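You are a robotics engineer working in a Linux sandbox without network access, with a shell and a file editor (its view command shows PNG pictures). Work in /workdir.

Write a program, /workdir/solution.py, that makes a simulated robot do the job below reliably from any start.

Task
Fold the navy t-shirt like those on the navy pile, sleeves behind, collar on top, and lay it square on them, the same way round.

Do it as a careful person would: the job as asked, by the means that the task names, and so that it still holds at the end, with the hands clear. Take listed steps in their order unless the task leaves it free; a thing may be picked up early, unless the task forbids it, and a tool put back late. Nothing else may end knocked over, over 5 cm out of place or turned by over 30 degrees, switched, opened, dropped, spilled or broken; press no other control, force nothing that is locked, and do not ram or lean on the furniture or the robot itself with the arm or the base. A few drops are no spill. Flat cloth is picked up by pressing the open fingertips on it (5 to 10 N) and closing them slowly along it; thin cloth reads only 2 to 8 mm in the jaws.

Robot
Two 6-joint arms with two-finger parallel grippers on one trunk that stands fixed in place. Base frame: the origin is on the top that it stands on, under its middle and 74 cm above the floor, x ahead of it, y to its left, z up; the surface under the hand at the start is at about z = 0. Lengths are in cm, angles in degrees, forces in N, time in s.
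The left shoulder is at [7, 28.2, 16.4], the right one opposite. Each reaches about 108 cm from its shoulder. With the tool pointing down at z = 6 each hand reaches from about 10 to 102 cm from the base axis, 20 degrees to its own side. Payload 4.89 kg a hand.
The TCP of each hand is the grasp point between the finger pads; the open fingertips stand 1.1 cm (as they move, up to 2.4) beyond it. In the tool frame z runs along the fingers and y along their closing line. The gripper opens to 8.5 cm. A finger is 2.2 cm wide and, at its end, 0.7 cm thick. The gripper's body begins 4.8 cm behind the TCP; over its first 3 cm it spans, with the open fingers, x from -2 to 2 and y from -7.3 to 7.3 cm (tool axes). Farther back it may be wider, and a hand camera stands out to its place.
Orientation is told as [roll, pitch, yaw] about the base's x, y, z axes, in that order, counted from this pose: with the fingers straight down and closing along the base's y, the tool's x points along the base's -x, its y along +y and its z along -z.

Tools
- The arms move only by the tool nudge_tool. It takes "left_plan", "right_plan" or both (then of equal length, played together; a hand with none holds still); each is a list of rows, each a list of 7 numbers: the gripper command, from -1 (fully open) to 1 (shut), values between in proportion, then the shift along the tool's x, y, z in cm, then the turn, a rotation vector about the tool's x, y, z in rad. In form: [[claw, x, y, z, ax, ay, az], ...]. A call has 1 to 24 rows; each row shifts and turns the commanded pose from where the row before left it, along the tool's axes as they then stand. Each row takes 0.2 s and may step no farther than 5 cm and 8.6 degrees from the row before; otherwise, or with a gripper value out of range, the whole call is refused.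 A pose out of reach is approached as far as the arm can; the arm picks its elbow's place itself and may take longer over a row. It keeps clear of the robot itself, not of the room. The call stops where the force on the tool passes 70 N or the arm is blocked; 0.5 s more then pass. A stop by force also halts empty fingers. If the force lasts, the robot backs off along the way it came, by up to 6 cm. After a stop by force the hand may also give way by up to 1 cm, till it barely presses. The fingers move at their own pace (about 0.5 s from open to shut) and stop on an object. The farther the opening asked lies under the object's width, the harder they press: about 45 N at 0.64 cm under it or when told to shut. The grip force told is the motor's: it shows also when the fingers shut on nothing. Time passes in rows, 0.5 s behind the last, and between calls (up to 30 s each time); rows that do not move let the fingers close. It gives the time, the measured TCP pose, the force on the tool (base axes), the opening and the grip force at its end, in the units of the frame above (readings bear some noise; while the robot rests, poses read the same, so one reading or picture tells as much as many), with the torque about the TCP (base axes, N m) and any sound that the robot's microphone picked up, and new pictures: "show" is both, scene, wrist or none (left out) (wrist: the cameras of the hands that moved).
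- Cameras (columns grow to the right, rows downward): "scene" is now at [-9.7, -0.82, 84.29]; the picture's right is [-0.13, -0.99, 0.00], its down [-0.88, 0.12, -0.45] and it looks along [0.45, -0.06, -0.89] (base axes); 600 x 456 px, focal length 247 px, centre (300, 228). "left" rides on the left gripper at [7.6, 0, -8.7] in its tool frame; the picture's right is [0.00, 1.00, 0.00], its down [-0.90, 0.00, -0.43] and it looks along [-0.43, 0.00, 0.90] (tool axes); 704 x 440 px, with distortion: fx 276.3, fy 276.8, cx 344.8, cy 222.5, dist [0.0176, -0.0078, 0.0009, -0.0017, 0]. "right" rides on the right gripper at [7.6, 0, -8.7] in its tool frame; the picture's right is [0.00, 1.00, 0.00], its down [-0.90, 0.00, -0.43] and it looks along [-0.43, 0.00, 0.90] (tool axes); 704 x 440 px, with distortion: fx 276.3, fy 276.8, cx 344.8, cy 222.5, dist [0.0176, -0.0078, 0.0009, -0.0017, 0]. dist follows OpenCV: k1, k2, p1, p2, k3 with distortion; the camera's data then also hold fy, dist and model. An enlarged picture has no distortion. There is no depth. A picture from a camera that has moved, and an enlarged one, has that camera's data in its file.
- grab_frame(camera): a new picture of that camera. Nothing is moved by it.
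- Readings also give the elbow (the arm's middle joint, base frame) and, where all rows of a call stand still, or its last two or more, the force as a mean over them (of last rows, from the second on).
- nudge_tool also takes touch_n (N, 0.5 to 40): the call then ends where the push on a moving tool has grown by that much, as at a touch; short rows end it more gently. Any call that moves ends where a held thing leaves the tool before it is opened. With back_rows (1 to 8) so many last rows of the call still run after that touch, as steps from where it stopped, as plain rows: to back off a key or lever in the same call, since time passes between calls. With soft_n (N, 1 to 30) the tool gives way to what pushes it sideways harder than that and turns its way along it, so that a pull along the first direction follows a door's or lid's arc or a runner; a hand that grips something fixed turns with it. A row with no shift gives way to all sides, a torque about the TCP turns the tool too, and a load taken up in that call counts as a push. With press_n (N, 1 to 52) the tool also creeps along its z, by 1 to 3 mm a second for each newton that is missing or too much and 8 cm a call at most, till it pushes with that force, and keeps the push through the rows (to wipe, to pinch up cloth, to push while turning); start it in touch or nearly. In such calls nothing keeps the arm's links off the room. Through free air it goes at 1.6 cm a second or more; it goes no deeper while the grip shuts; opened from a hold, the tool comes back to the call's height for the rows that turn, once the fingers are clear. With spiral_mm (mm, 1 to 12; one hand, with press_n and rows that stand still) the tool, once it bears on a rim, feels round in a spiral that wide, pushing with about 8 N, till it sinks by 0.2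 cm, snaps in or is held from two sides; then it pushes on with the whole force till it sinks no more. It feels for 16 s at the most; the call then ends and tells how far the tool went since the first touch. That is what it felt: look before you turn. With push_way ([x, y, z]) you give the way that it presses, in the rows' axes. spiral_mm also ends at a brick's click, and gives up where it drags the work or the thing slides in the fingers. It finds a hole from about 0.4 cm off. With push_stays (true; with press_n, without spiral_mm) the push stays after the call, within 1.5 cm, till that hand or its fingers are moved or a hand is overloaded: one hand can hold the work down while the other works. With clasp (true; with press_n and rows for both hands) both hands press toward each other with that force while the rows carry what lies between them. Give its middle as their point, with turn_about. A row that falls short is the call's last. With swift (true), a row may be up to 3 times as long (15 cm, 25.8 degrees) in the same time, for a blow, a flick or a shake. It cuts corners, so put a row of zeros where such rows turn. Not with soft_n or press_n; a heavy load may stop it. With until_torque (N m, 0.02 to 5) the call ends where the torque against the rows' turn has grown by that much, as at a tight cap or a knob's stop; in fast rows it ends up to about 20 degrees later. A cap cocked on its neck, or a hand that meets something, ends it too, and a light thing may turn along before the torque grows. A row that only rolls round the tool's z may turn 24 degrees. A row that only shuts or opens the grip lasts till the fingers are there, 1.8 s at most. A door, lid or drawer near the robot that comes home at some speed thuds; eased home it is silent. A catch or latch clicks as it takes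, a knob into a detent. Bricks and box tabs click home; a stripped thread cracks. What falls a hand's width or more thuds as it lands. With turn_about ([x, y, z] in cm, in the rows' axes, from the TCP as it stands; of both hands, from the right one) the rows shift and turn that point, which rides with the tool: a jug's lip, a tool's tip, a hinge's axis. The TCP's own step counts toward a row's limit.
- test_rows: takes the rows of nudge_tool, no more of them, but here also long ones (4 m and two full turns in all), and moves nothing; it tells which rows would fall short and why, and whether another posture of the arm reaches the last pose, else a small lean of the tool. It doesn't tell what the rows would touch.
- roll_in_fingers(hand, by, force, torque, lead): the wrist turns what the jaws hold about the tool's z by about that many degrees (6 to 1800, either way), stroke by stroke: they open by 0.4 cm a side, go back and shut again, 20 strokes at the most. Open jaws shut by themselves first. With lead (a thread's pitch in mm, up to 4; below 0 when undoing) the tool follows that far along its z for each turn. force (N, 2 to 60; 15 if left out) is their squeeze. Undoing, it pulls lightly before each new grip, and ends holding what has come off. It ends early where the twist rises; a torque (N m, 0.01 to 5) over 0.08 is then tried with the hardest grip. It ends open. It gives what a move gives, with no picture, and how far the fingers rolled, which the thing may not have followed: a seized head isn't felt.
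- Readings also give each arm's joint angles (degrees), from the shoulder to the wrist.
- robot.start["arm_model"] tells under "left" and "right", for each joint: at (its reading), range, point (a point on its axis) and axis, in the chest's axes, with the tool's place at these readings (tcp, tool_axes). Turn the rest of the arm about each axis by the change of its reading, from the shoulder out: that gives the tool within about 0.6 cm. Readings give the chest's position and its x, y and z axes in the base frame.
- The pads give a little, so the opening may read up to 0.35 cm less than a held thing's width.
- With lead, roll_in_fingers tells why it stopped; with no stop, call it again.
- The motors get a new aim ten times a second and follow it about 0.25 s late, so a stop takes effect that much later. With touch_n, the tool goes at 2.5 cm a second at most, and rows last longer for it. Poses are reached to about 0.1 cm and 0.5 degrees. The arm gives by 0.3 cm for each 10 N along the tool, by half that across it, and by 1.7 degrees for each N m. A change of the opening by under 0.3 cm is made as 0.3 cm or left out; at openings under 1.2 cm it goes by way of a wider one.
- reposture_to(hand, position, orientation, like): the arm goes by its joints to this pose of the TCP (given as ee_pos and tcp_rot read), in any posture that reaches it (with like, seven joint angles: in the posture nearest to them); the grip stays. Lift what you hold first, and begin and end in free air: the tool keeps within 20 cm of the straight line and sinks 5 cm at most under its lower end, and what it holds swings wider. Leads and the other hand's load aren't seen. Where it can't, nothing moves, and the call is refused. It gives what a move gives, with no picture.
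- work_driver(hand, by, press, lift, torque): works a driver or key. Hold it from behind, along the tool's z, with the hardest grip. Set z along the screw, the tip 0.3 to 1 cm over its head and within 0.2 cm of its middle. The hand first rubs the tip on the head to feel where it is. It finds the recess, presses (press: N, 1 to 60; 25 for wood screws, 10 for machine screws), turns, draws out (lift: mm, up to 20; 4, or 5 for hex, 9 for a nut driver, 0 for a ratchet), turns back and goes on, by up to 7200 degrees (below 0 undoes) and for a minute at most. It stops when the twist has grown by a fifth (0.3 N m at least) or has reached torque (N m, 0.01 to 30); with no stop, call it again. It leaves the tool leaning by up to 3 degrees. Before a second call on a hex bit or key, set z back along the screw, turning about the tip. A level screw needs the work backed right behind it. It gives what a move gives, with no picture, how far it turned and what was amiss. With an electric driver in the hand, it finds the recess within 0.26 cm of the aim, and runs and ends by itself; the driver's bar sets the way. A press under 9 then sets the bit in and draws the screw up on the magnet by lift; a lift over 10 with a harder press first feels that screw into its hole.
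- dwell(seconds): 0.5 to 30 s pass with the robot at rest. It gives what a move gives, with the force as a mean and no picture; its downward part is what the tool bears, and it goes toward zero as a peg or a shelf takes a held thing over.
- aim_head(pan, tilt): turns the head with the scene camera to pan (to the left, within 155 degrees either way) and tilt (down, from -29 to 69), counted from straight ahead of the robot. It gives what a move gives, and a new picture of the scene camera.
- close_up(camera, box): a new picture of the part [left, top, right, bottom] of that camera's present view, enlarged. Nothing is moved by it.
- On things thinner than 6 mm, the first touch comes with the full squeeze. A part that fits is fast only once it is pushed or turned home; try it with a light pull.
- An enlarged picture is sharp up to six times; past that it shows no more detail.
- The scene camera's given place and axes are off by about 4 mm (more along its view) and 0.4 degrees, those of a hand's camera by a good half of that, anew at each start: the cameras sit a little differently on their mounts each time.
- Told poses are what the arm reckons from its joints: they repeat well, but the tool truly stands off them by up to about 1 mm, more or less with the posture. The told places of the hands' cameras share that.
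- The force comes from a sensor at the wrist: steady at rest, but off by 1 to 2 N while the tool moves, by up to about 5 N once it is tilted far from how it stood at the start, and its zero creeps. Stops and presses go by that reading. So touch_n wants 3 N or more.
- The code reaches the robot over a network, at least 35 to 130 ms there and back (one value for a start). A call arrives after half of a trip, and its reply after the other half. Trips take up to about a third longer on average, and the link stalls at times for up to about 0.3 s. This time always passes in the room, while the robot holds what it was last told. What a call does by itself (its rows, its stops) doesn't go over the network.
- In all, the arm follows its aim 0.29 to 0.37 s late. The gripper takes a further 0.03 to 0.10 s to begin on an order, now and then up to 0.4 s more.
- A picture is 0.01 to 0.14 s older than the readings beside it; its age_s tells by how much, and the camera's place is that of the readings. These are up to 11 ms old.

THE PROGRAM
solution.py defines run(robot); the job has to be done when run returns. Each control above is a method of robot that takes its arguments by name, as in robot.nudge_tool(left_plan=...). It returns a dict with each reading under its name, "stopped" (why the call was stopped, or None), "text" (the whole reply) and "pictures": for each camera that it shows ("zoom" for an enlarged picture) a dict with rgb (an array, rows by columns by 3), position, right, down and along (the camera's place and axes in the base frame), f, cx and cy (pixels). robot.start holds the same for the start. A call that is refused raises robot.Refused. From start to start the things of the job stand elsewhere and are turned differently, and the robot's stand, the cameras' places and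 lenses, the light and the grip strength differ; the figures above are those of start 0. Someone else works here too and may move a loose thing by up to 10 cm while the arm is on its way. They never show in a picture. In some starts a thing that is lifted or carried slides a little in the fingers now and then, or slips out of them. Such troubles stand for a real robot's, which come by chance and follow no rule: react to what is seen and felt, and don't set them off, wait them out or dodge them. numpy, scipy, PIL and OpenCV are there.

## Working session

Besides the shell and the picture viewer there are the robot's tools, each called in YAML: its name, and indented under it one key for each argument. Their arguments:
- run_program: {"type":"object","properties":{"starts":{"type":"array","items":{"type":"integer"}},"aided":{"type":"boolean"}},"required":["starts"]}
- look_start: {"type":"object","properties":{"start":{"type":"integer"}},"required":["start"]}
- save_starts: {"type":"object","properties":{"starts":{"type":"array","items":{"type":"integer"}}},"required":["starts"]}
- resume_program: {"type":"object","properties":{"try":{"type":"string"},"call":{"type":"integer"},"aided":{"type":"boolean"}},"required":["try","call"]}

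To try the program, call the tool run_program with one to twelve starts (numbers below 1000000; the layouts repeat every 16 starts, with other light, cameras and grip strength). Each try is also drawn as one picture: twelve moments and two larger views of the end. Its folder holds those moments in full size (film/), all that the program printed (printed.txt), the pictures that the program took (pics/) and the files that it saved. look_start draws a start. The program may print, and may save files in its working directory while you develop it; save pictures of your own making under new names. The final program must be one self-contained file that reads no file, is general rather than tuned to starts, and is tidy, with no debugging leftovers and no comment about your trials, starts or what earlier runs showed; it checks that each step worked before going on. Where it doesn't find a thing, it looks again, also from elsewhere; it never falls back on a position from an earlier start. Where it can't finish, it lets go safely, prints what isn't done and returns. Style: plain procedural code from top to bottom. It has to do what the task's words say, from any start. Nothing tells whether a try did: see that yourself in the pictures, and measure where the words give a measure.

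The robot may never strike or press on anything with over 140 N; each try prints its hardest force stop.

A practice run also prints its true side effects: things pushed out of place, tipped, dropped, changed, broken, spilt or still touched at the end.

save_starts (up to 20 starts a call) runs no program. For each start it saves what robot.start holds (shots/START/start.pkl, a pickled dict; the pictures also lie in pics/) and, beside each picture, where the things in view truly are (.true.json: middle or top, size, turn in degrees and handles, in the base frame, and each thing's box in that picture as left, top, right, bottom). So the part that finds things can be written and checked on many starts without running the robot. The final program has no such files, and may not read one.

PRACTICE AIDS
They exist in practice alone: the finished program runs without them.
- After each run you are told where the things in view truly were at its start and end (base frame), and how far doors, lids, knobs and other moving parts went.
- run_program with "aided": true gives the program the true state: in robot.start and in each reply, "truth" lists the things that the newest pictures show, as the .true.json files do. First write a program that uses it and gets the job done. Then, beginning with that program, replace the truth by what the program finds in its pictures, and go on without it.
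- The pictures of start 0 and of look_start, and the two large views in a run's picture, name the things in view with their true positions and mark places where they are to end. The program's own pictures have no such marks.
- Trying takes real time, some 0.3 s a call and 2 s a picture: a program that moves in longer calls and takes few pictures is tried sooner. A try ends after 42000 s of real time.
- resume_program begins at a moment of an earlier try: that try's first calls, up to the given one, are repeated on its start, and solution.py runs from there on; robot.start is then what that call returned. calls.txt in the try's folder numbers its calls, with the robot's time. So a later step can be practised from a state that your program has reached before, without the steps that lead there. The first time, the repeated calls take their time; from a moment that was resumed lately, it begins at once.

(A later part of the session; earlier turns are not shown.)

View /workdir/work/v.png

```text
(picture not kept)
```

```bash
cd /workdir; md5sum solution.py work/final_061.py; for s in 132 148 180 116; do echo "== $s"; sed -n '/^hang/,$p' runs/064_start$s/log.txt | grep -vE '^(TRUE|scene|shape|height)' | cut -c1-260; done; grep -l 'was blocked' runs/0[3-6]*/log.txt | tr '\n' ' '; tail -22 runs/064_start132/calls.txt | tr '\n' ' '
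```

```text
bc21a5f3e433da50feb7a1ce15d7b2ee  solution.py
bc21a5f3e433da50feb7a1ce15d7b2ee  work/final_061.py
== 132
hang t=116.4 w=0.88,0.8 z=28.52,28.61 
end pose (0, 0) slice(None, None, None)
REAL 154 8 {'show': 'none'} 119.4
REAL 147 8 {'show': 'none'} 121.7
REAL 130 6 {'show': 'none'} 123.8
REAL 158 7 {'show': 'none'} 125.9
REAL 176 7 {'show': 'none'} 128.1
laid t=128.1 w=0.84,0.8 z=10.61,10.59 
REAL 149 5 {'press_n': 5} 129.8
touch t=129.8 w=0.84,0.8 z=10.39,10.32 
REAL 142 4 {'show': 'none'} 132.1
REAL 72 4 {'show': 'none'} 133.6
   stopped: stopped in row 3 (left hand): the arm was blocked (arm near the other arm); the commanded pose is now the measured one
collar 0.03
final 0.1 0.3
== 148
hang t=119.3 w=0.75,0.8 z=27.78,27.69 
end pose (0, 0) slice(None, None, None)
REAL 153 7 {'show': 'none'} 122.0
REAL 158 7 {'show': 'none'} 124.2
REAL 156 7 {'show': 'none'} 126.3
REAL 179 7 {'show': 'none'} 128.6
REAL 218 7 {'show': 'none'} 130.7
laid t=130.7 w=0.75,0.8 z=10.37,10.24 
REAL 192 5 {'press_n': 5} 132.5
touch t=132.5 w=0.75,0.8 z=10.23,10.2 
REAL 105 4 {'show': 'none'} 134.6
REAL 70 4 {'show': 'none'} 136.2
   stopped: stopped in row 3 (left hand): the arm was blocked (arm near the other arm); the commanded pose is now the measured one
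collar 0.04
final 1.0 0.5
== 180
hang t=121.8 w=0.77,0.77 z=27.77,27.78 
end pose (21, 0) slice(None, None, None)
REAL 164 7 {'show': 'none'} 125.2
REAL 124 7 {'show': 'none'} 127.3
REAL 159 7 {'show': 'none'} 129.6
REAL 170 7 {'show': 'none'} 131.8
REAL 196 7 {'show': 'none'} 133.9
laid t=133.9 w=0.77,0.77 z=10.57,10.21 
REAL 155 5 {'press_n': 5} 135.7
touch t=135.7 w=0.77,0.77 z=10.46,10.16 
REAL 120 4 {'show': 'none'} 137.6
REAL 112 4 {'show': 'none'} 140.0
REAL 102 10 {'press_n': 7} 145.3
REAL 105 9 {'press_n': 7} 147.8
spread t=147.8 w=5.67,5.77 z=11.83,9.21  [(1.0, -0.6, -0.04), (3.9, -1.5, 0.19)]
collar 0.48
spread t=168.4 w=7.53,7.63 z=11.81,8.66  [(1.2, -0.0, 0.01), (4.0, -2.1, 0.15)]
collar 0.41
spread t=189.6 w=7.59,7.59 z=12.35,8.69  [(0.9, -0.3, -0.02), (4.1, -2.1, 0.17)]
collar 0.07
final 2.1 1.0
== 116
hang t=122.6 w=0.79,0.79 z=28.58,28.47 
end pose (27, 0) slice(None, None, None)
REAL 143 7 {'show': 'none'} 126.0
REAL 162 7 {'show': 'none'} 128.4
REAL 158 7 {'show': 'none'} 130.6
REAL 169 7 {'show': 'none'} 132.8
REAL 191 7 {'show': 'none'} 135.0
laid t=135.0 w=0.76,0.79 z=10.87,10.62 
REAL 160 5 {'press_n': 5} 136.8
touch t=136.8 w=0.79,0.79 z=10.45,10.45 
REAL 102 4 {'show': 'none'} 138.9
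REAL 66 4 {'show': 'none'} 140.5
REAL 102 10 {'press_n': 7} 146.0
REAL 89 9 {'press_n': 7} 148.6
spread t=148.6 w=5.71,5.69 z=9.2,9.19  [(3.7, -2.9, 0.07), (4.3, -1.7, 0.19)]
collar 0.06
final 0.6 0.3
runs/040_start10/log.txt runs/040_start29/log.txt runs/064_start132/log.txt runs/064_start148/log.txt 57 109.1 s nudge_tool 58 111.8 s nudge_tool 59 114.0 s nudge_tool 60 116.4 s nudge_tool 61 116.5 s grab_frame 62 116.8 s test_rows 63 116.9 s test_rows 64 119.4 s nudge_tool 65 121.7 s nudge_tool 66 123.8 s nudge_tool 67 125.9 s nudge_tool 68 128.1 s nudge_tool 69 129.8 s nudge_tool 70 130.0 s grab_frame 71 130.1 s grab_frame 72 132.1 s nudge_tool 73 133.6 s nudge_tool 74 134.8 s nudge_tool 75 135.9 s nudge_tool 76 137.9 s nudge_tool 77 141.6 s nudge_tool 78 143.5 s nudge_tool 
```

```bash
cd /workdir && md5sum solution.py work/final_061.py && wc -l solution.py work/src.py && diff work/src.py work/src_061.py; ls runs | tail -8
```

```text
bc21a5f3e433da50feb7a1ce15d7b2ee  solution.py
bc21a5f3e433da50feb7a1ce15d7b2ee  work/final_061.py
  946 solution.py
  988 work/src.py
 1934 total
50,52d49
< # How far the left and the right hand may lean sideways as they let go on the pile, the best first.
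< LAYING_LEANS = ((0, 0), (6, 6), (10, 10), (15, 15), (15, 0), (21, 0), (27, 0), (27, 27))
< 
862c859
<         for leans in LAYING_LEANS:
---
>         for lean in (0, 6, 10, 15, 21, 27, 36):
864c861
<             for hand, lean in zip(HANDS, leans):
---
>             for hand in HANDS:
867c864
<                 log("end pose", leans, ending)  #L
---
>                 log("end pose", lean, ending)  #L
064_start148
064_start149
064_start164
064_start165
064_start180
064_start181
064_start196
064_start197
```

```bash
cd /workdir && sed -n 1,520p work/src.py
```

```text
"""Fold the spread navy t-shirt like those on the navy pile and lay it square on them.

The shirt lies chest down with its hem toward the robot. Both sides are folded in with their sleeves, and the hem is
folded up to the shoulders. The packet is turned round on the table, taken by shoulders and hem together, and laid
down on the pile from its fold to its collar, which brings the chest on top.

Lengths are in cm, angles in degrees, forces in N. A heading is a direction on the table, counted from x toward y.
A pose is (position, tool frame, opening). A line is the outline of a thing, as points on the table. A grip is a dict:
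    pin     where the inner fingertip is set on the cloth
    inward  the direction from the edge into the cloth, in which the edge is then carried
    frame   the tool frame
    step    how much lower the cloth lies under the outer fingertip
    via     a point in free air on the way to the pin
    end     where the pinched point is to come to lie
    edge    how it is let go there
"""
import cv2
import numpy as np
from scipy.spatial import cKDTree
from scipy.spatial.transform import Rotation

HANDS = {"left": 1, "right": -1}
UP = np.array([0.0, 0.0, 1.0])
OPEN = 8.5                              # the gripper's full opening
TIP = 2.35                              # nearly shut fingertips stand this far beyond the TCP
LINK = 5.7                              # the fingers swing on links this long, which draw them in as they open
CAMERA = np.array([7.6, 0.0, -8.7])     # hand camera in the tool frame
CELL = 0.15                             # cm per pixel of a top view
CLOTH_ROWS = 8                          # most rows in a call that lays cloth over
PRESS_ROWS = 10                         # most rows in a call that presses on it
SETTLE = 8                              # rows at rest in which a press builds up
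TRIES = 3                               # attempts at each step

SLACK = 2.0                             # a side that stands out by less than this counts as folded in
SIDE_PIN = 2.8                          # pin from the edge of a side
LEAST_FLAP = 7.1                        # a narrower flap is too stiff to turn over cleanly
FOLD_BEHIND = 4.0                       # the fold of a side should lie at least this far behind the grip's end
HEM_PIN = 2.6                           # pin from the hem
HEM_INSET = 1.8                         # pin from the side, at the hem
HEM_SHORT = 4.3                         # the hem is laid this far short of the collar's points
PACKET_PIN = 7.4                        # pin from the collar's points, so that it stands on the folded-up hem
SHOULDER_PIN = 1.6                      # the outer fingertip from the collar's points
HEM_STEP = 0.7                          # the folded-up hem lies this much higher than the shoulders
ANY_CLOTH = 0.13                        # least opening of jaws that hold cloth
ALL_LAYERS = 0.58                       # least opening of jaws that hold both shoulder and hem
SKIM = 0.45                             # a stroking fingertip passes this much above the one that holds the cloth
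TWIST = 2.0                             # a hanging shirt comes down turned to the left by this much
COLLAR_BAND = 0.15                      # contrast at which a collar counts as folded back

# How far the left and the right hand may lean sideways as they let go on the pile, the best first.
LAYING_LEANS = ((0, 0), (6, 6), (10, 10), (15, 15), (15, 0), (21, 0), (27, 0), (27, 27))

# How an edge is let go and stroked flat:
#     opening     the opening that frees it
#     push        the (run, rise) of the fingertips as they tip it over and leave it
#     hold, sink  the holding fingertip's place ahead of the grip's end and under it
#     stroke      the opening at the end of the stroke
SIDE = {"opening": 2.2, "push": ((0.8, 0.4), (1.1, 5)), "hold": -1.2, "sink": 0.2, "stroke": 5.6}
HEM = {"opening": 4.5, "push": ((0.9, 0.4), (1.2, 5)), "hold": -1.0, "sink": 0.2, "stroke": 5.6}
COLLAR = {"opening": 5.8, "push": ((0.8, 0.4), (1.1, 8)), "hold": -1.6, "sink": 1.2, "stroke": 5.65}

# The robot, its last reading, how far each hand camera sits off its place, and the pins where the cloth looked amiss.
state = {}


class Unfinished(Exception):
    """The job cannot be carried on; the text says what is wrong."""


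# ---------------------------------------------------------------- geometry

def unit(heading):
    return np.array([np.cos(np.radians(heading)), np.sin(np.radians(heading)), 0.0])


def about(axis, degrees):
    return Rotation.from_rotvec(np.asarray(axis, float) * np.radians(degrees)).as_matrix()


def upright(heading):
    """The tool frame that points straight down and closes across a heading, with its camera looking along it."""
    return about(UP, heading) @ np.diag([-1.0, 1.0, -1.0])


def turn_between(frame, other):
    """The rotation vector, in a frame's own axes, that turns it into another."""
    return Rotation.from_matrix(frame.T @ other).as_rotvec()


def area(line):
    return cv2.contourArea(line[:, :2].astype(np.float32))


def centroid(line):
    m = cv2.moments(line[:, :2].astype(np.float32))
    return np.array([m["m10"] / m["m00"], m["m01"] / m["m00"], 0.0])


def depth_in(line, points):
    """How far each point lies inside an outline; below zero outside."""
    polygon = line[:, :2].astype(np.float32)
    return np.array([cv2.pointPolygonTest(polygon, (x, y), True) for x, y, _ in points])


def extreme(line, direction):
    """The corner of an outline that lies farthest in a direction."""
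    score = line @ direction / np.linalg.norm(direction)
    return line[score > score.max() - 0.1].mean(axis=0)


def rectangle(line, heading):
    """Middle, heading (the one nearest to that given), length and width of the box round an outline."""
    (x, y), _, angle = cv2.minAreaRect(line[:, :2].astype(np.float32))
    heading += (angle - heading + 45) % 90 - 45
    return np.array([x, y, 0.0]), heading, np.ptp(line @ unit(heading)), np.ptp(line @ unit(heading + 90))


def gap_to(pile, point):
    """How far a point on the table lies from the pile."""
    offset = point - pile["middle"]
    return np.hypot(max(abs(offset @ unit(pile["heading"])) - pile["length"] / 2, 0),
                    max(abs(offset @ unit(pile["heading"] + 90)) - pile["width"] / 2, 0))


# ------------------------------------------------------------------ motion

def pose(hand):
    """A hand's position and tool frame as last read."""
    reading = state["reading"]
    turn = Rotation.from_euler("xyz", reading[hand + "_tcp_rot"], degrees=True).as_matrix()
    return np.array(reading[hand + "_ee_pos"], float), turn @ upright(0)


def jaws(hand):
    return state["reading"][hand + "_gripper_width"]


def row(opening, shift=(0, 0, 0), turn=(0, 0, 0)):
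    return [float(value) for value in (np.clip(1 - 2 * opening / OPEN, -1, 1), *shift, *turn)]


def rows_for(start, path):
    """Rows that lead from one pose through a list of poses."""
    return [row(opening, frame.T @ (goal - position), turn_between(frame, goal_frame))
            for (position, frame, *_), (goal, goal_frame, opening) in zip([start] + path, path)]


def nudge(plans, **options):
    """Play rows for one hand or both; tells whether they ran to their end."""
    robot = state["robot"]
    try:
        state["reading"] = robot.nudge_tool(**{hand + "_plan": rows for hand, rows in plans.items()}, **options)
    except robot.Refused:
        import sys; log("   stopped: REFUSED", sys.exc_info()[1])  #L
        state["reading"] = robot.dwell(seconds=0.5)
        return False
    if state["reading"]["stopped"]: log("   stopped:", state["reading"]["stopped"])  #L
    return not state["reading"]["stopped"]


def portions(total, most):
    """Slices that part so many rows evenly into calls."""
    size = int(np.ceil(total / np.ceil(total / most)))
    return [slice(first, first + size) for first in range(0, total, size)]


def press(plans, force):
    """Play rows while the hands press down with a force."""
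    for part in portions(max(map(len, plans.values())), PRESS_ROWS):
        if not nudge({hand: rows[part] for hand, rows in plans.items()}, press_n=force):
            break


def feasible(paths):
    """Whether the arms can pass through these poses together."""
    plans = {hand + "_plan": rows_for(pose(hand), path) for hand, path in paths.items()}
    try:
        return "every row" in state["robot"].test_rows(**plans)["text"]
    except state["robot"].Refused:
        return False


def move(legs, step=4.5, turn=8.3, most=24, show="none", **options):
    """Take the hands together along straight legs, each ending at a pose; tells whether they came to the last."""
    paths = {hand: [pose(hand)] for hand in legs}
    for goals in zip(*legs.values()):
        strides = [(path, *path[-1][:2], goal[0] - path[-1][0], turn_between(path[-1][1], goal[1]), goal[2])
                   for path, goal in zip(paths.values(), goals)]
        count = 1 + int(max(max(np.linalg.norm(shift) / step, np.degrees(np.linalg.norm(swing)) / turn)
                            for _, _, _, shift, swing, _ in strides))
        for path, position, frame, shift, swing, opening in strides:
            path += [(position + shift * part, frame @ Rotation.from_rotvec(swing * part).as_matrix(), opening)
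                     for part in np.arange(1, count + 1) / count]
    parts = portions(max(map(len, paths.values())) - 1, most)
    for part in parts:
        plans = {hand: rows_for(pose(hand), path[1:][part]) for hand, path in paths.items()}
        if not nudge(plans, show=show if part == parts[-1] else "none", **options):
            return False
    return True


def progress(paths):
    """The index of the pose that the hands have come to on their paths."""
    misses = [[np.linalg.norm(position - pose(hand)[0]) for position, _, _ in path] for hand, path in paths.items()]
    return int(np.argmin(np.sum(misses, axis=0)))


def lift(hands, opening):
    """Raise the hands straight up till no cloth can cling to them."""
    goals = {hand: [(pose(hand)[0] + 10 * UP, pose(hand)[1], opening)] for hand in hands}
    if not move(goals):
        move(goals)


def rolling(degrees, pace):
    """Rows that turn an open hand to the left about the upright."""
    count = int(np.ceil(abs(degrees) / pace))
    return [row(OPEN, turn=(0, 0, -np.radians(degrees) / count))] * count


# ------------------------------------------------------------------ vision

def grid(centre, reach, z, heading=0):
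    """The points of a square round a centre at height z; rows run along the heading, columns to its left."""
    steps = np.arange(-reach, reach, CELL)
    return np.r_[centre[:2], z] + steps[:, None, None] * unit(heading) + steps[None, :, None] * unit(heading + 90)


def top_view(picture, z, centre, reach, heading=0):
    """A picture as seen from above, on the grid round a centre."""
    rays = grid(centre, reach, z, heading) - picture["position"]
    depth = np.maximum(rays @ picture["along"], 1e-3)
    a, b = rays @ picture["right"] / depth, rays @ picture["down"] / depth
    r2 = np.minimum(a * a + b * b, 4)
    k1, k2, p1, p2, k3 = picture.get("dist", np.zeros(5))
    gain = 1 + k1 * r2 + k2 * r2 ** 2 + k3 * r2 ** 3
    a, b = a * gain + 2 * p1 * a * b + p2 * (r2 + 2 * a * a), b * gain + p1 * (r2 + 2 * b * b) + 2 * p2 * a * b
    columns = np.clip(picture["cx"] + picture["f"] * a - 0.5, -9, 9999)
    rows = np.clip(picture["cy"] + picture.get("fy", picture["f"]) * b - 0.5, -9, 9999)
    rgb = cv2.GaussianBlur(np.asarray(picture["rgb"], np.float32), (0, 0), 0.7)
    return cv2.remap(rgb, columns.astype(np.float32), rows.astype(np.float32), cv2.INTER_LINEAR)


def colours(view):
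    """Red, green and blue of a top view as parts of the white table's, which takes the colour cast out."""
    white = view.min(axis=2)
    table = np.median(view[white >= np.percentile(white[white > 0], 85)], axis=0) if white.any() else 1
    return np.moveaxis(view / table + 0.03, 2, 0)


def navy_pixels(view):
    r, g, b = colours(view)
    mask = ((b > 1.38 * r) & (b > 1.28 * g) & (g < 1.42 * r) & (b < 2.6 * r)).astype(np.uint8)
    return cv2.morphologyEx(mask, cv2.MORPH_OPEN, np.ones((3, 3), np.uint8))


def navy_mask(view, thinnest):
    """The navy patches of a top view, filled in, as far as they are at least so wide."""
    mask = cv2.morphologyEx(navy_pixels(view), cv2.MORPH_CLOSE, np.ones((5, 5), np.uint8))
    cv2.drawContours(mask, cv2.findContours(mask, cv2.RETR_EXTERNAL, cv2.CHAIN_APPROX_SIMPLE)[0], -1, 1, cv2.FILLED)
    size = int(thinnest / CELL) | 1
    return cv2.morphologyEx(mask, cv2.MORPH_OPEN, cv2.getStructuringElement(cv2.MORPH_ELLIPSE, (size, size)))


def outlines(mask, centre, reach):
    """The outlines of a mask's patches, the largest first."""
    contours = cv2.findContours(mask, cv2.RETR_EXTERNAL, cv2.CHAIN_APPROX_NONE)[0]
    found = [np.c_[c[:, 0, ::-1] * CELL + centre[:2] - reach, np.zeros(len(c))] for c in contours]
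    return sorted((line for line in found if area(line) > 40), key=area, reverse=True)


def navy_things(picture, z):
    """The outlines of the navy things on the table in front of the robot, the largest first."""
    centre, reach = np.array([40.0, 0.0, 0.0]), 66
    mask = navy_mask(top_view(picture, z, centre, reach), 2)
    mask[:int((reach - 32) / CELL)] = mask[int((reach + 34) / CELL):] = 0
    return [line for line in outlines(mask, centre, reach) if area(line) > 80]


def outline_near(picture, z, spot, thinnest, reach=42):
    """The outline of the navy patch at a spot, or None."""
    def distance(line):
        return np.linalg.norm((centroid(line) - spot)[:2])

    found = outlines(navy_mask(top_view(picture, z, spot, reach), thinnest), spot, reach)
    return min((line for line in found if distance(line) < 18), key=lambda line: distance(line) / area(line),
               default=None)


def picture_of(hand):
    """A hand's latest picture, with its camera set where it truly sits."""
    picture = state["reading"]["pictures"][hand]
    return dict(picture, position=picture["position"] + pose(hand)[1] @ state["mounts"][hand])


def around(hand, spot, reach=24):
    """The table round a spot in a hand's latest picture: its points, which are navy and which are bare."""
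    view = top_view(picture_of(hand), 0.5, spot, reach)
    r, _, b = colours(view)
    return grid(spot, reach, 0), navy_pixels(view) > 0, (b > 0.55) & (b < 1.25 * r)


def height_of_print(pictures, spot):
    """The height at which two pictures of a printed shirt agree best."""
    def misfit(z):
        a, b = (top_view(picture, z, spot, 7).sum(axis=2).ravel() for picture in pictures)
        return -np.corrcoef(a, b)[0, 1]

    z = min(np.arange(0, 16, 0.5), key=misfit)
    return min(np.arange(z - 0.5, z + 0.5, 0.1), key=misfit)


def collar_folded_back(pictures, z, pile):
    """Whether the top shirt's collar is folded back: it then shows as a light band between two shadows."""
    neck, contrast = pile["middle"] + (pile["length"] / 2 - 5.5) * unit(pile["heading"]), 0
    for picture in pictures:
        light = cv2.blur(top_view(picture, z, neck, 5.5, pile["heading"])[16:-16].sum(axis=2), (5, 1))
        shade = np.pad(np.minimum(light / np.median(light), 1), ((15, 15), (0, 0)), "edge")
        contrast += np.median(cv2.morphologyEx(shade, cv2.MORPH_TOPHAT, np.ones((15, 1), np.uint8)).max(axis=0))
    log("collar", round(float(contrast), 2))  #L
    return contrast > COLLAR_BAND


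# ------------------------------------------------------------ shirt shapes

def mirror_axis(line):
    """The heading from hem to collar of a spread shirt."""
    points = (line - centroid(line))[::4]

    def misfit(heading):
        across = unit(heading + 90)
        return cKDTree(points).query(points - 2 * np.outer(points @ across, across))[0].mean()

    heading = min(np.arange(-90, 90, 3.0), key=misfit)
    heading = min(np.arange(heading - 3, heading + 3, 0.25), key=misfit)
    cuff = extreme(points, unit(heading + 90))
    return heading if cuff @ unit(heading) > 0 else heading - np.copysign(180, heading)


def side_corners(line, heading, side):
    """The hem's corner and the cuff's upper corner on one side of the shirt."""
    along, outward = unit(heading), side * unit(heading + 90)
    return extreme(line, outward - along), extreme(line, outward + 0.3 * along)


def spans(line, heading):
    """The shirt's width at the hem and at the cuffs."""
    return np.subtract(side_corners(line, heading, 1), side_corners(line, heading, -1)) @ unit(heading + 90)


def folded_shape(line):
    """Middle, heading of the collar, length and width of a folded shirt; the collar's end is the hollow one."""
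    middle, heading, length, width = rectangle(line, 0)
    if width > length:
        heading, length, width = heading + 90, width, length
    along, across = (line - middle) @ unit(heading), (line - middle) @ unit(heading + 90)
    hollow = depth_in(cv2.convexHull(line[:, :2].astype(np.float32))[:, 0], line)
    ends = [hollow[(way * along > 0) & (abs(across) < 0.2 * width)].sum() for way in (1, -1)]
    if ends[0] < ends[1]:
        heading -= np.copysign(180, heading)
    log("shape", middle.round(1), round(heading, 1), round(length, 1), round(width, 1), np.round(ends, 2), round(area(line) / length / width, 3))  #L
    return {"middle": middle, "heading": heading, "length": length, "width": width}


def packet_shape(line):
    """A folded shirt's shape, with the place of its collar and where each hand takes a shoulder beside it."""
    shirt = folded_shape(line)
    along, across = unit(shirt["heading"]), unit(shirt["heading"] + 90)
    offsets = (line - shirt["middle"]) @ across
    points = [extreme(line[abs(offsets - side * shirt["width"] / 4) < shirt["width"] / 5], along) for side in (1, -1)]
    neck = points[0] - points[1]
    fold = ((line - shirt["middle"]) @ along < 0) & (abs(offsets) < 0.35 * shirt["width"])
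    slopes = neck @ along / (neck @ across), np.polyfit(offsets[fold], line[fold] @ along, 1)[0]
    log("neck", np.round([(p - shirt["middle"]) @ across for p in points], 1), *(-np.degrees(np.arctan(slopes))).round(1))  #L
    shirt["heading"] -= np.clip(np.degrees(np.arctan(slopes)).mean(), -6, 6)
    collar = np.mean(points, axis=0) - shirt["middle"]
    shirt["collar"] = collar @ unit(shirt["heading"])
    shirt["centre"] = np.clip(-collar @ unit(shirt["heading"] + 90), -1, 1)
    half = np.clip(np.linalg.norm(neck) / 2 + 1.4, 0.3 * shirt["width"], 0.42 * shirt["width"])
    shirt["shoulders"] = {hand: shirt["centre"] + side * half for hand, side in HANDS.items()}
    return shirt


# ----------------------------------------------------------------- looking

def view_pose(target, distance, heading=0, pitch=0):
    """The pose from which a hand's camera sees a spot clear of its open fingers."""
    frame = about(unit(90), pitch) @ upright(heading)
    ray = frame @ about(unit(90), -16) @ UP
    return target - distance * ray - frame @ CAMERA, frame, OPEN


def pile_view(spot, z, aside=0):
    """The pose from which the right hand's camera sees the pile's top."""
    return view_pose(spot + z * UP + aside * unit(90), 34, 0, 18)


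def picture_from(hand, poses):
    """Take the hands to these poses, let them come to rest and give the picture of one hand's camera."""
    legs = {name: [goal, goal] for name, goal in poses.items()}
    if not (move(legs, show="wrist") or move(legs, show="wrist")):
        raise Unfinished("an arm is held up on its way to look")
    return picture_of(hand)


def look(spot, distance, heading, z):
    """The shirt's outline from the left hand's camera; it looks again, from higher up, till it is well in view."""
    for farther in (0, 3, 6):
        aside = (np.array([50.0, spot[1] - 30, 26.0]), upright(-heading), OPEN)
        picture = picture_from("left", {"left": view_pose(spot, distance + farther, heading), "right": aside})
        line = outline_near(picture, z, spot, 0.3)
        if line is not None:
            spot, offset = centroid(line), np.linalg.norm(centroid(line) - spot)
            if offset < 0.17 * distance:
                return line
    raise Unfinished("the navy t-shirt was lost from sight")


def calibrate(spot):
    """Find how far the left camera sits off its told place, from two looks at the flat shirt a quarter turn apart."""
    for _ in range(TRIES):
        seen = [centroid(look(spot, 58, heading, 0.2)) for heading in (-90, 0)]
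        shift = np.linalg.solve((upright(-90) - upright(0))[:2, :2], (seen[1] - seen[0])[:2])
        log("mount", shift.round(2), np.round(seen, 2)[:, :2].tolist())  #L
        spot = seen[1]
        if np.linalg.norm(shift) < 1.2:
            state["mounts"]["left"] = np.r_[shift, 0]
            break
    return spot


def see_pile(spot, z):
    """The pile's outline and picture from the right hand's camera, or None; it looks again from higher up."""
    for rise in (0, 6, 12):
        picture = picture_from("right", {"right": pile_view(spot, z + rise)})
        line = outline_near(picture, z, spot, 1.3)
        if line is not None:
            spot, offset = centroid(line), np.linalg.norm(centroid(line) - spot)
            if offset < 5 and 250 < area(line) < 700:
                return line, picture
    return None, None


def measure_pile(spot, left_pose):
    """The pile's shape and height and the area and place of the print on it, from two pictures; or None."""
    aside = picture_from("right", {"left": left_pose, "right": pile_view(spot, 5, 12)})
    line = outline_near(aside, 5, spot, 1.3)
    line, above = see_pile(spot if line is None else centroid(line), 5)
    if line is None:
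        return None
    spot = centroid(line)
    z = height_of_print((aside, above), spot)
    line = outline_near(above, z - 1, spot, 1.3)
    if line is None:
        return None
    pile = folded_shape(line)
    light = top_view(above, z, spot, 7).sum(axis=2)
    printed = grid(spot, 7, 0)[light > 1.5 * np.median(light)]
    pile.update(pictures=(aside, above), outline=line, height=z, print=len(printed) * CELL ** 2,
                emblem=printed.mean(axis=0) - pile["middle"] if len(printed) else np.zeros(3))
    log("height", round(z, 2), "print", round(pile["print"], 1), pile["emblem"].round(1))  #L
    return pile


def pile_in_scene(pile):
    """Middle, heading, length and width of the pile as the scene camera sees it, or None."""
    picture = state["robot"].grab_frame(camera="scene")["pictures"]["scene"]
    for line in navy_things(picture, pile["height"] - 1):
        middle, heading, length, width = rectangle(line, pile["heading"])
        log("scene pile", middle.round(1), round(heading, 1), round(length, 1), round(width, 1))  #L
        if np.linalg.norm(middle - pile["middle"]) < 14 and same_size(pile, length, width):
            return middle, heading, length, width
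    return None


def same_size(pile, length, width):
    """Whether an outline of this size can be that of a shirt folded like those on the pile."""
    return abs(length - pile["length"]) < 4 and abs(width - pile["width"]) < 4


def still_there(grips, line, pile):
    """Whether the cloth under the hovering hands lies as its outline says, or a second look has said the same."""
    for hand, grip in grips.items():
        points, navy, bare = around(hand, grip["pin"])
        near = np.linalg.norm((points - grip["pin"])[..., :2], axis=2) < 6
        depth = depth_in(line, points[near])
        missing = bare[near] & (depth > 1.3)
        extra = navy[near] & (abs(depth + 2.2) < 0.8) & (gap_to(pile, grip["pin"]) > 14)
        log("wrong", hand, round(np.sum(missing | extra) * CELL ** 2, 1))  #L
        confirmed = any(np.linalg.norm(pin - grip["pin"]) < 0.6 for pin in state["doubted"])
        if np.sum(missing | extra) * CELL ** 2 > 6 and not confirmed:
            state["doubted"].append(grip["pin"])
            return False
    return True


def left_behind(grips):
    """Whether a layer of cloth has stayed on the table behind the rising hands."""
    for hand, grip in grips.items():
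        points, navy, _ = around(hand, grip["pin"])
        offset = points - pose(hand)[0]
        beside, behind = abs(offset @ np.cross(grip["inward"], UP)), -offset @ grip["inward"]
        log("behind", hand, [round(float(np.sum(navy & (beside < 7) & (behind > k) & (behind < 12))) * CELL ** 2, 1) for k in (2, 3, 4, 5, 6, 7)])  #L
        if np.sum(navy & (beside < 7) & (behind > 5) & (behind < 12)) * CELL ** 2 > 1.5:
            return True
    return False


def fold_crept(hand, grip):
    """How far the fold behind a freed edge has crept inward from its place."""
    points, navy, _ = around(hand, grip["end"])
    offset = points[navy] - grip["end"]
    beside, behind = abs(offset @ np.cross(grip["inward"], UP)), -offset @ grip["inward"]
    behind = behind[(beside < 1.5) & (abs(behind) < 8)]
    log("room", hand, len(behind), round(float(np.percentile(behind, 99.5)), 1) if len(behind) else None)  #L
    return min(FOLD_BEHIND - np.percentile(behind, 99.5), 4) if len(behind) > 50 else 0


# ---------------------------------------------------------- handling cloth
```

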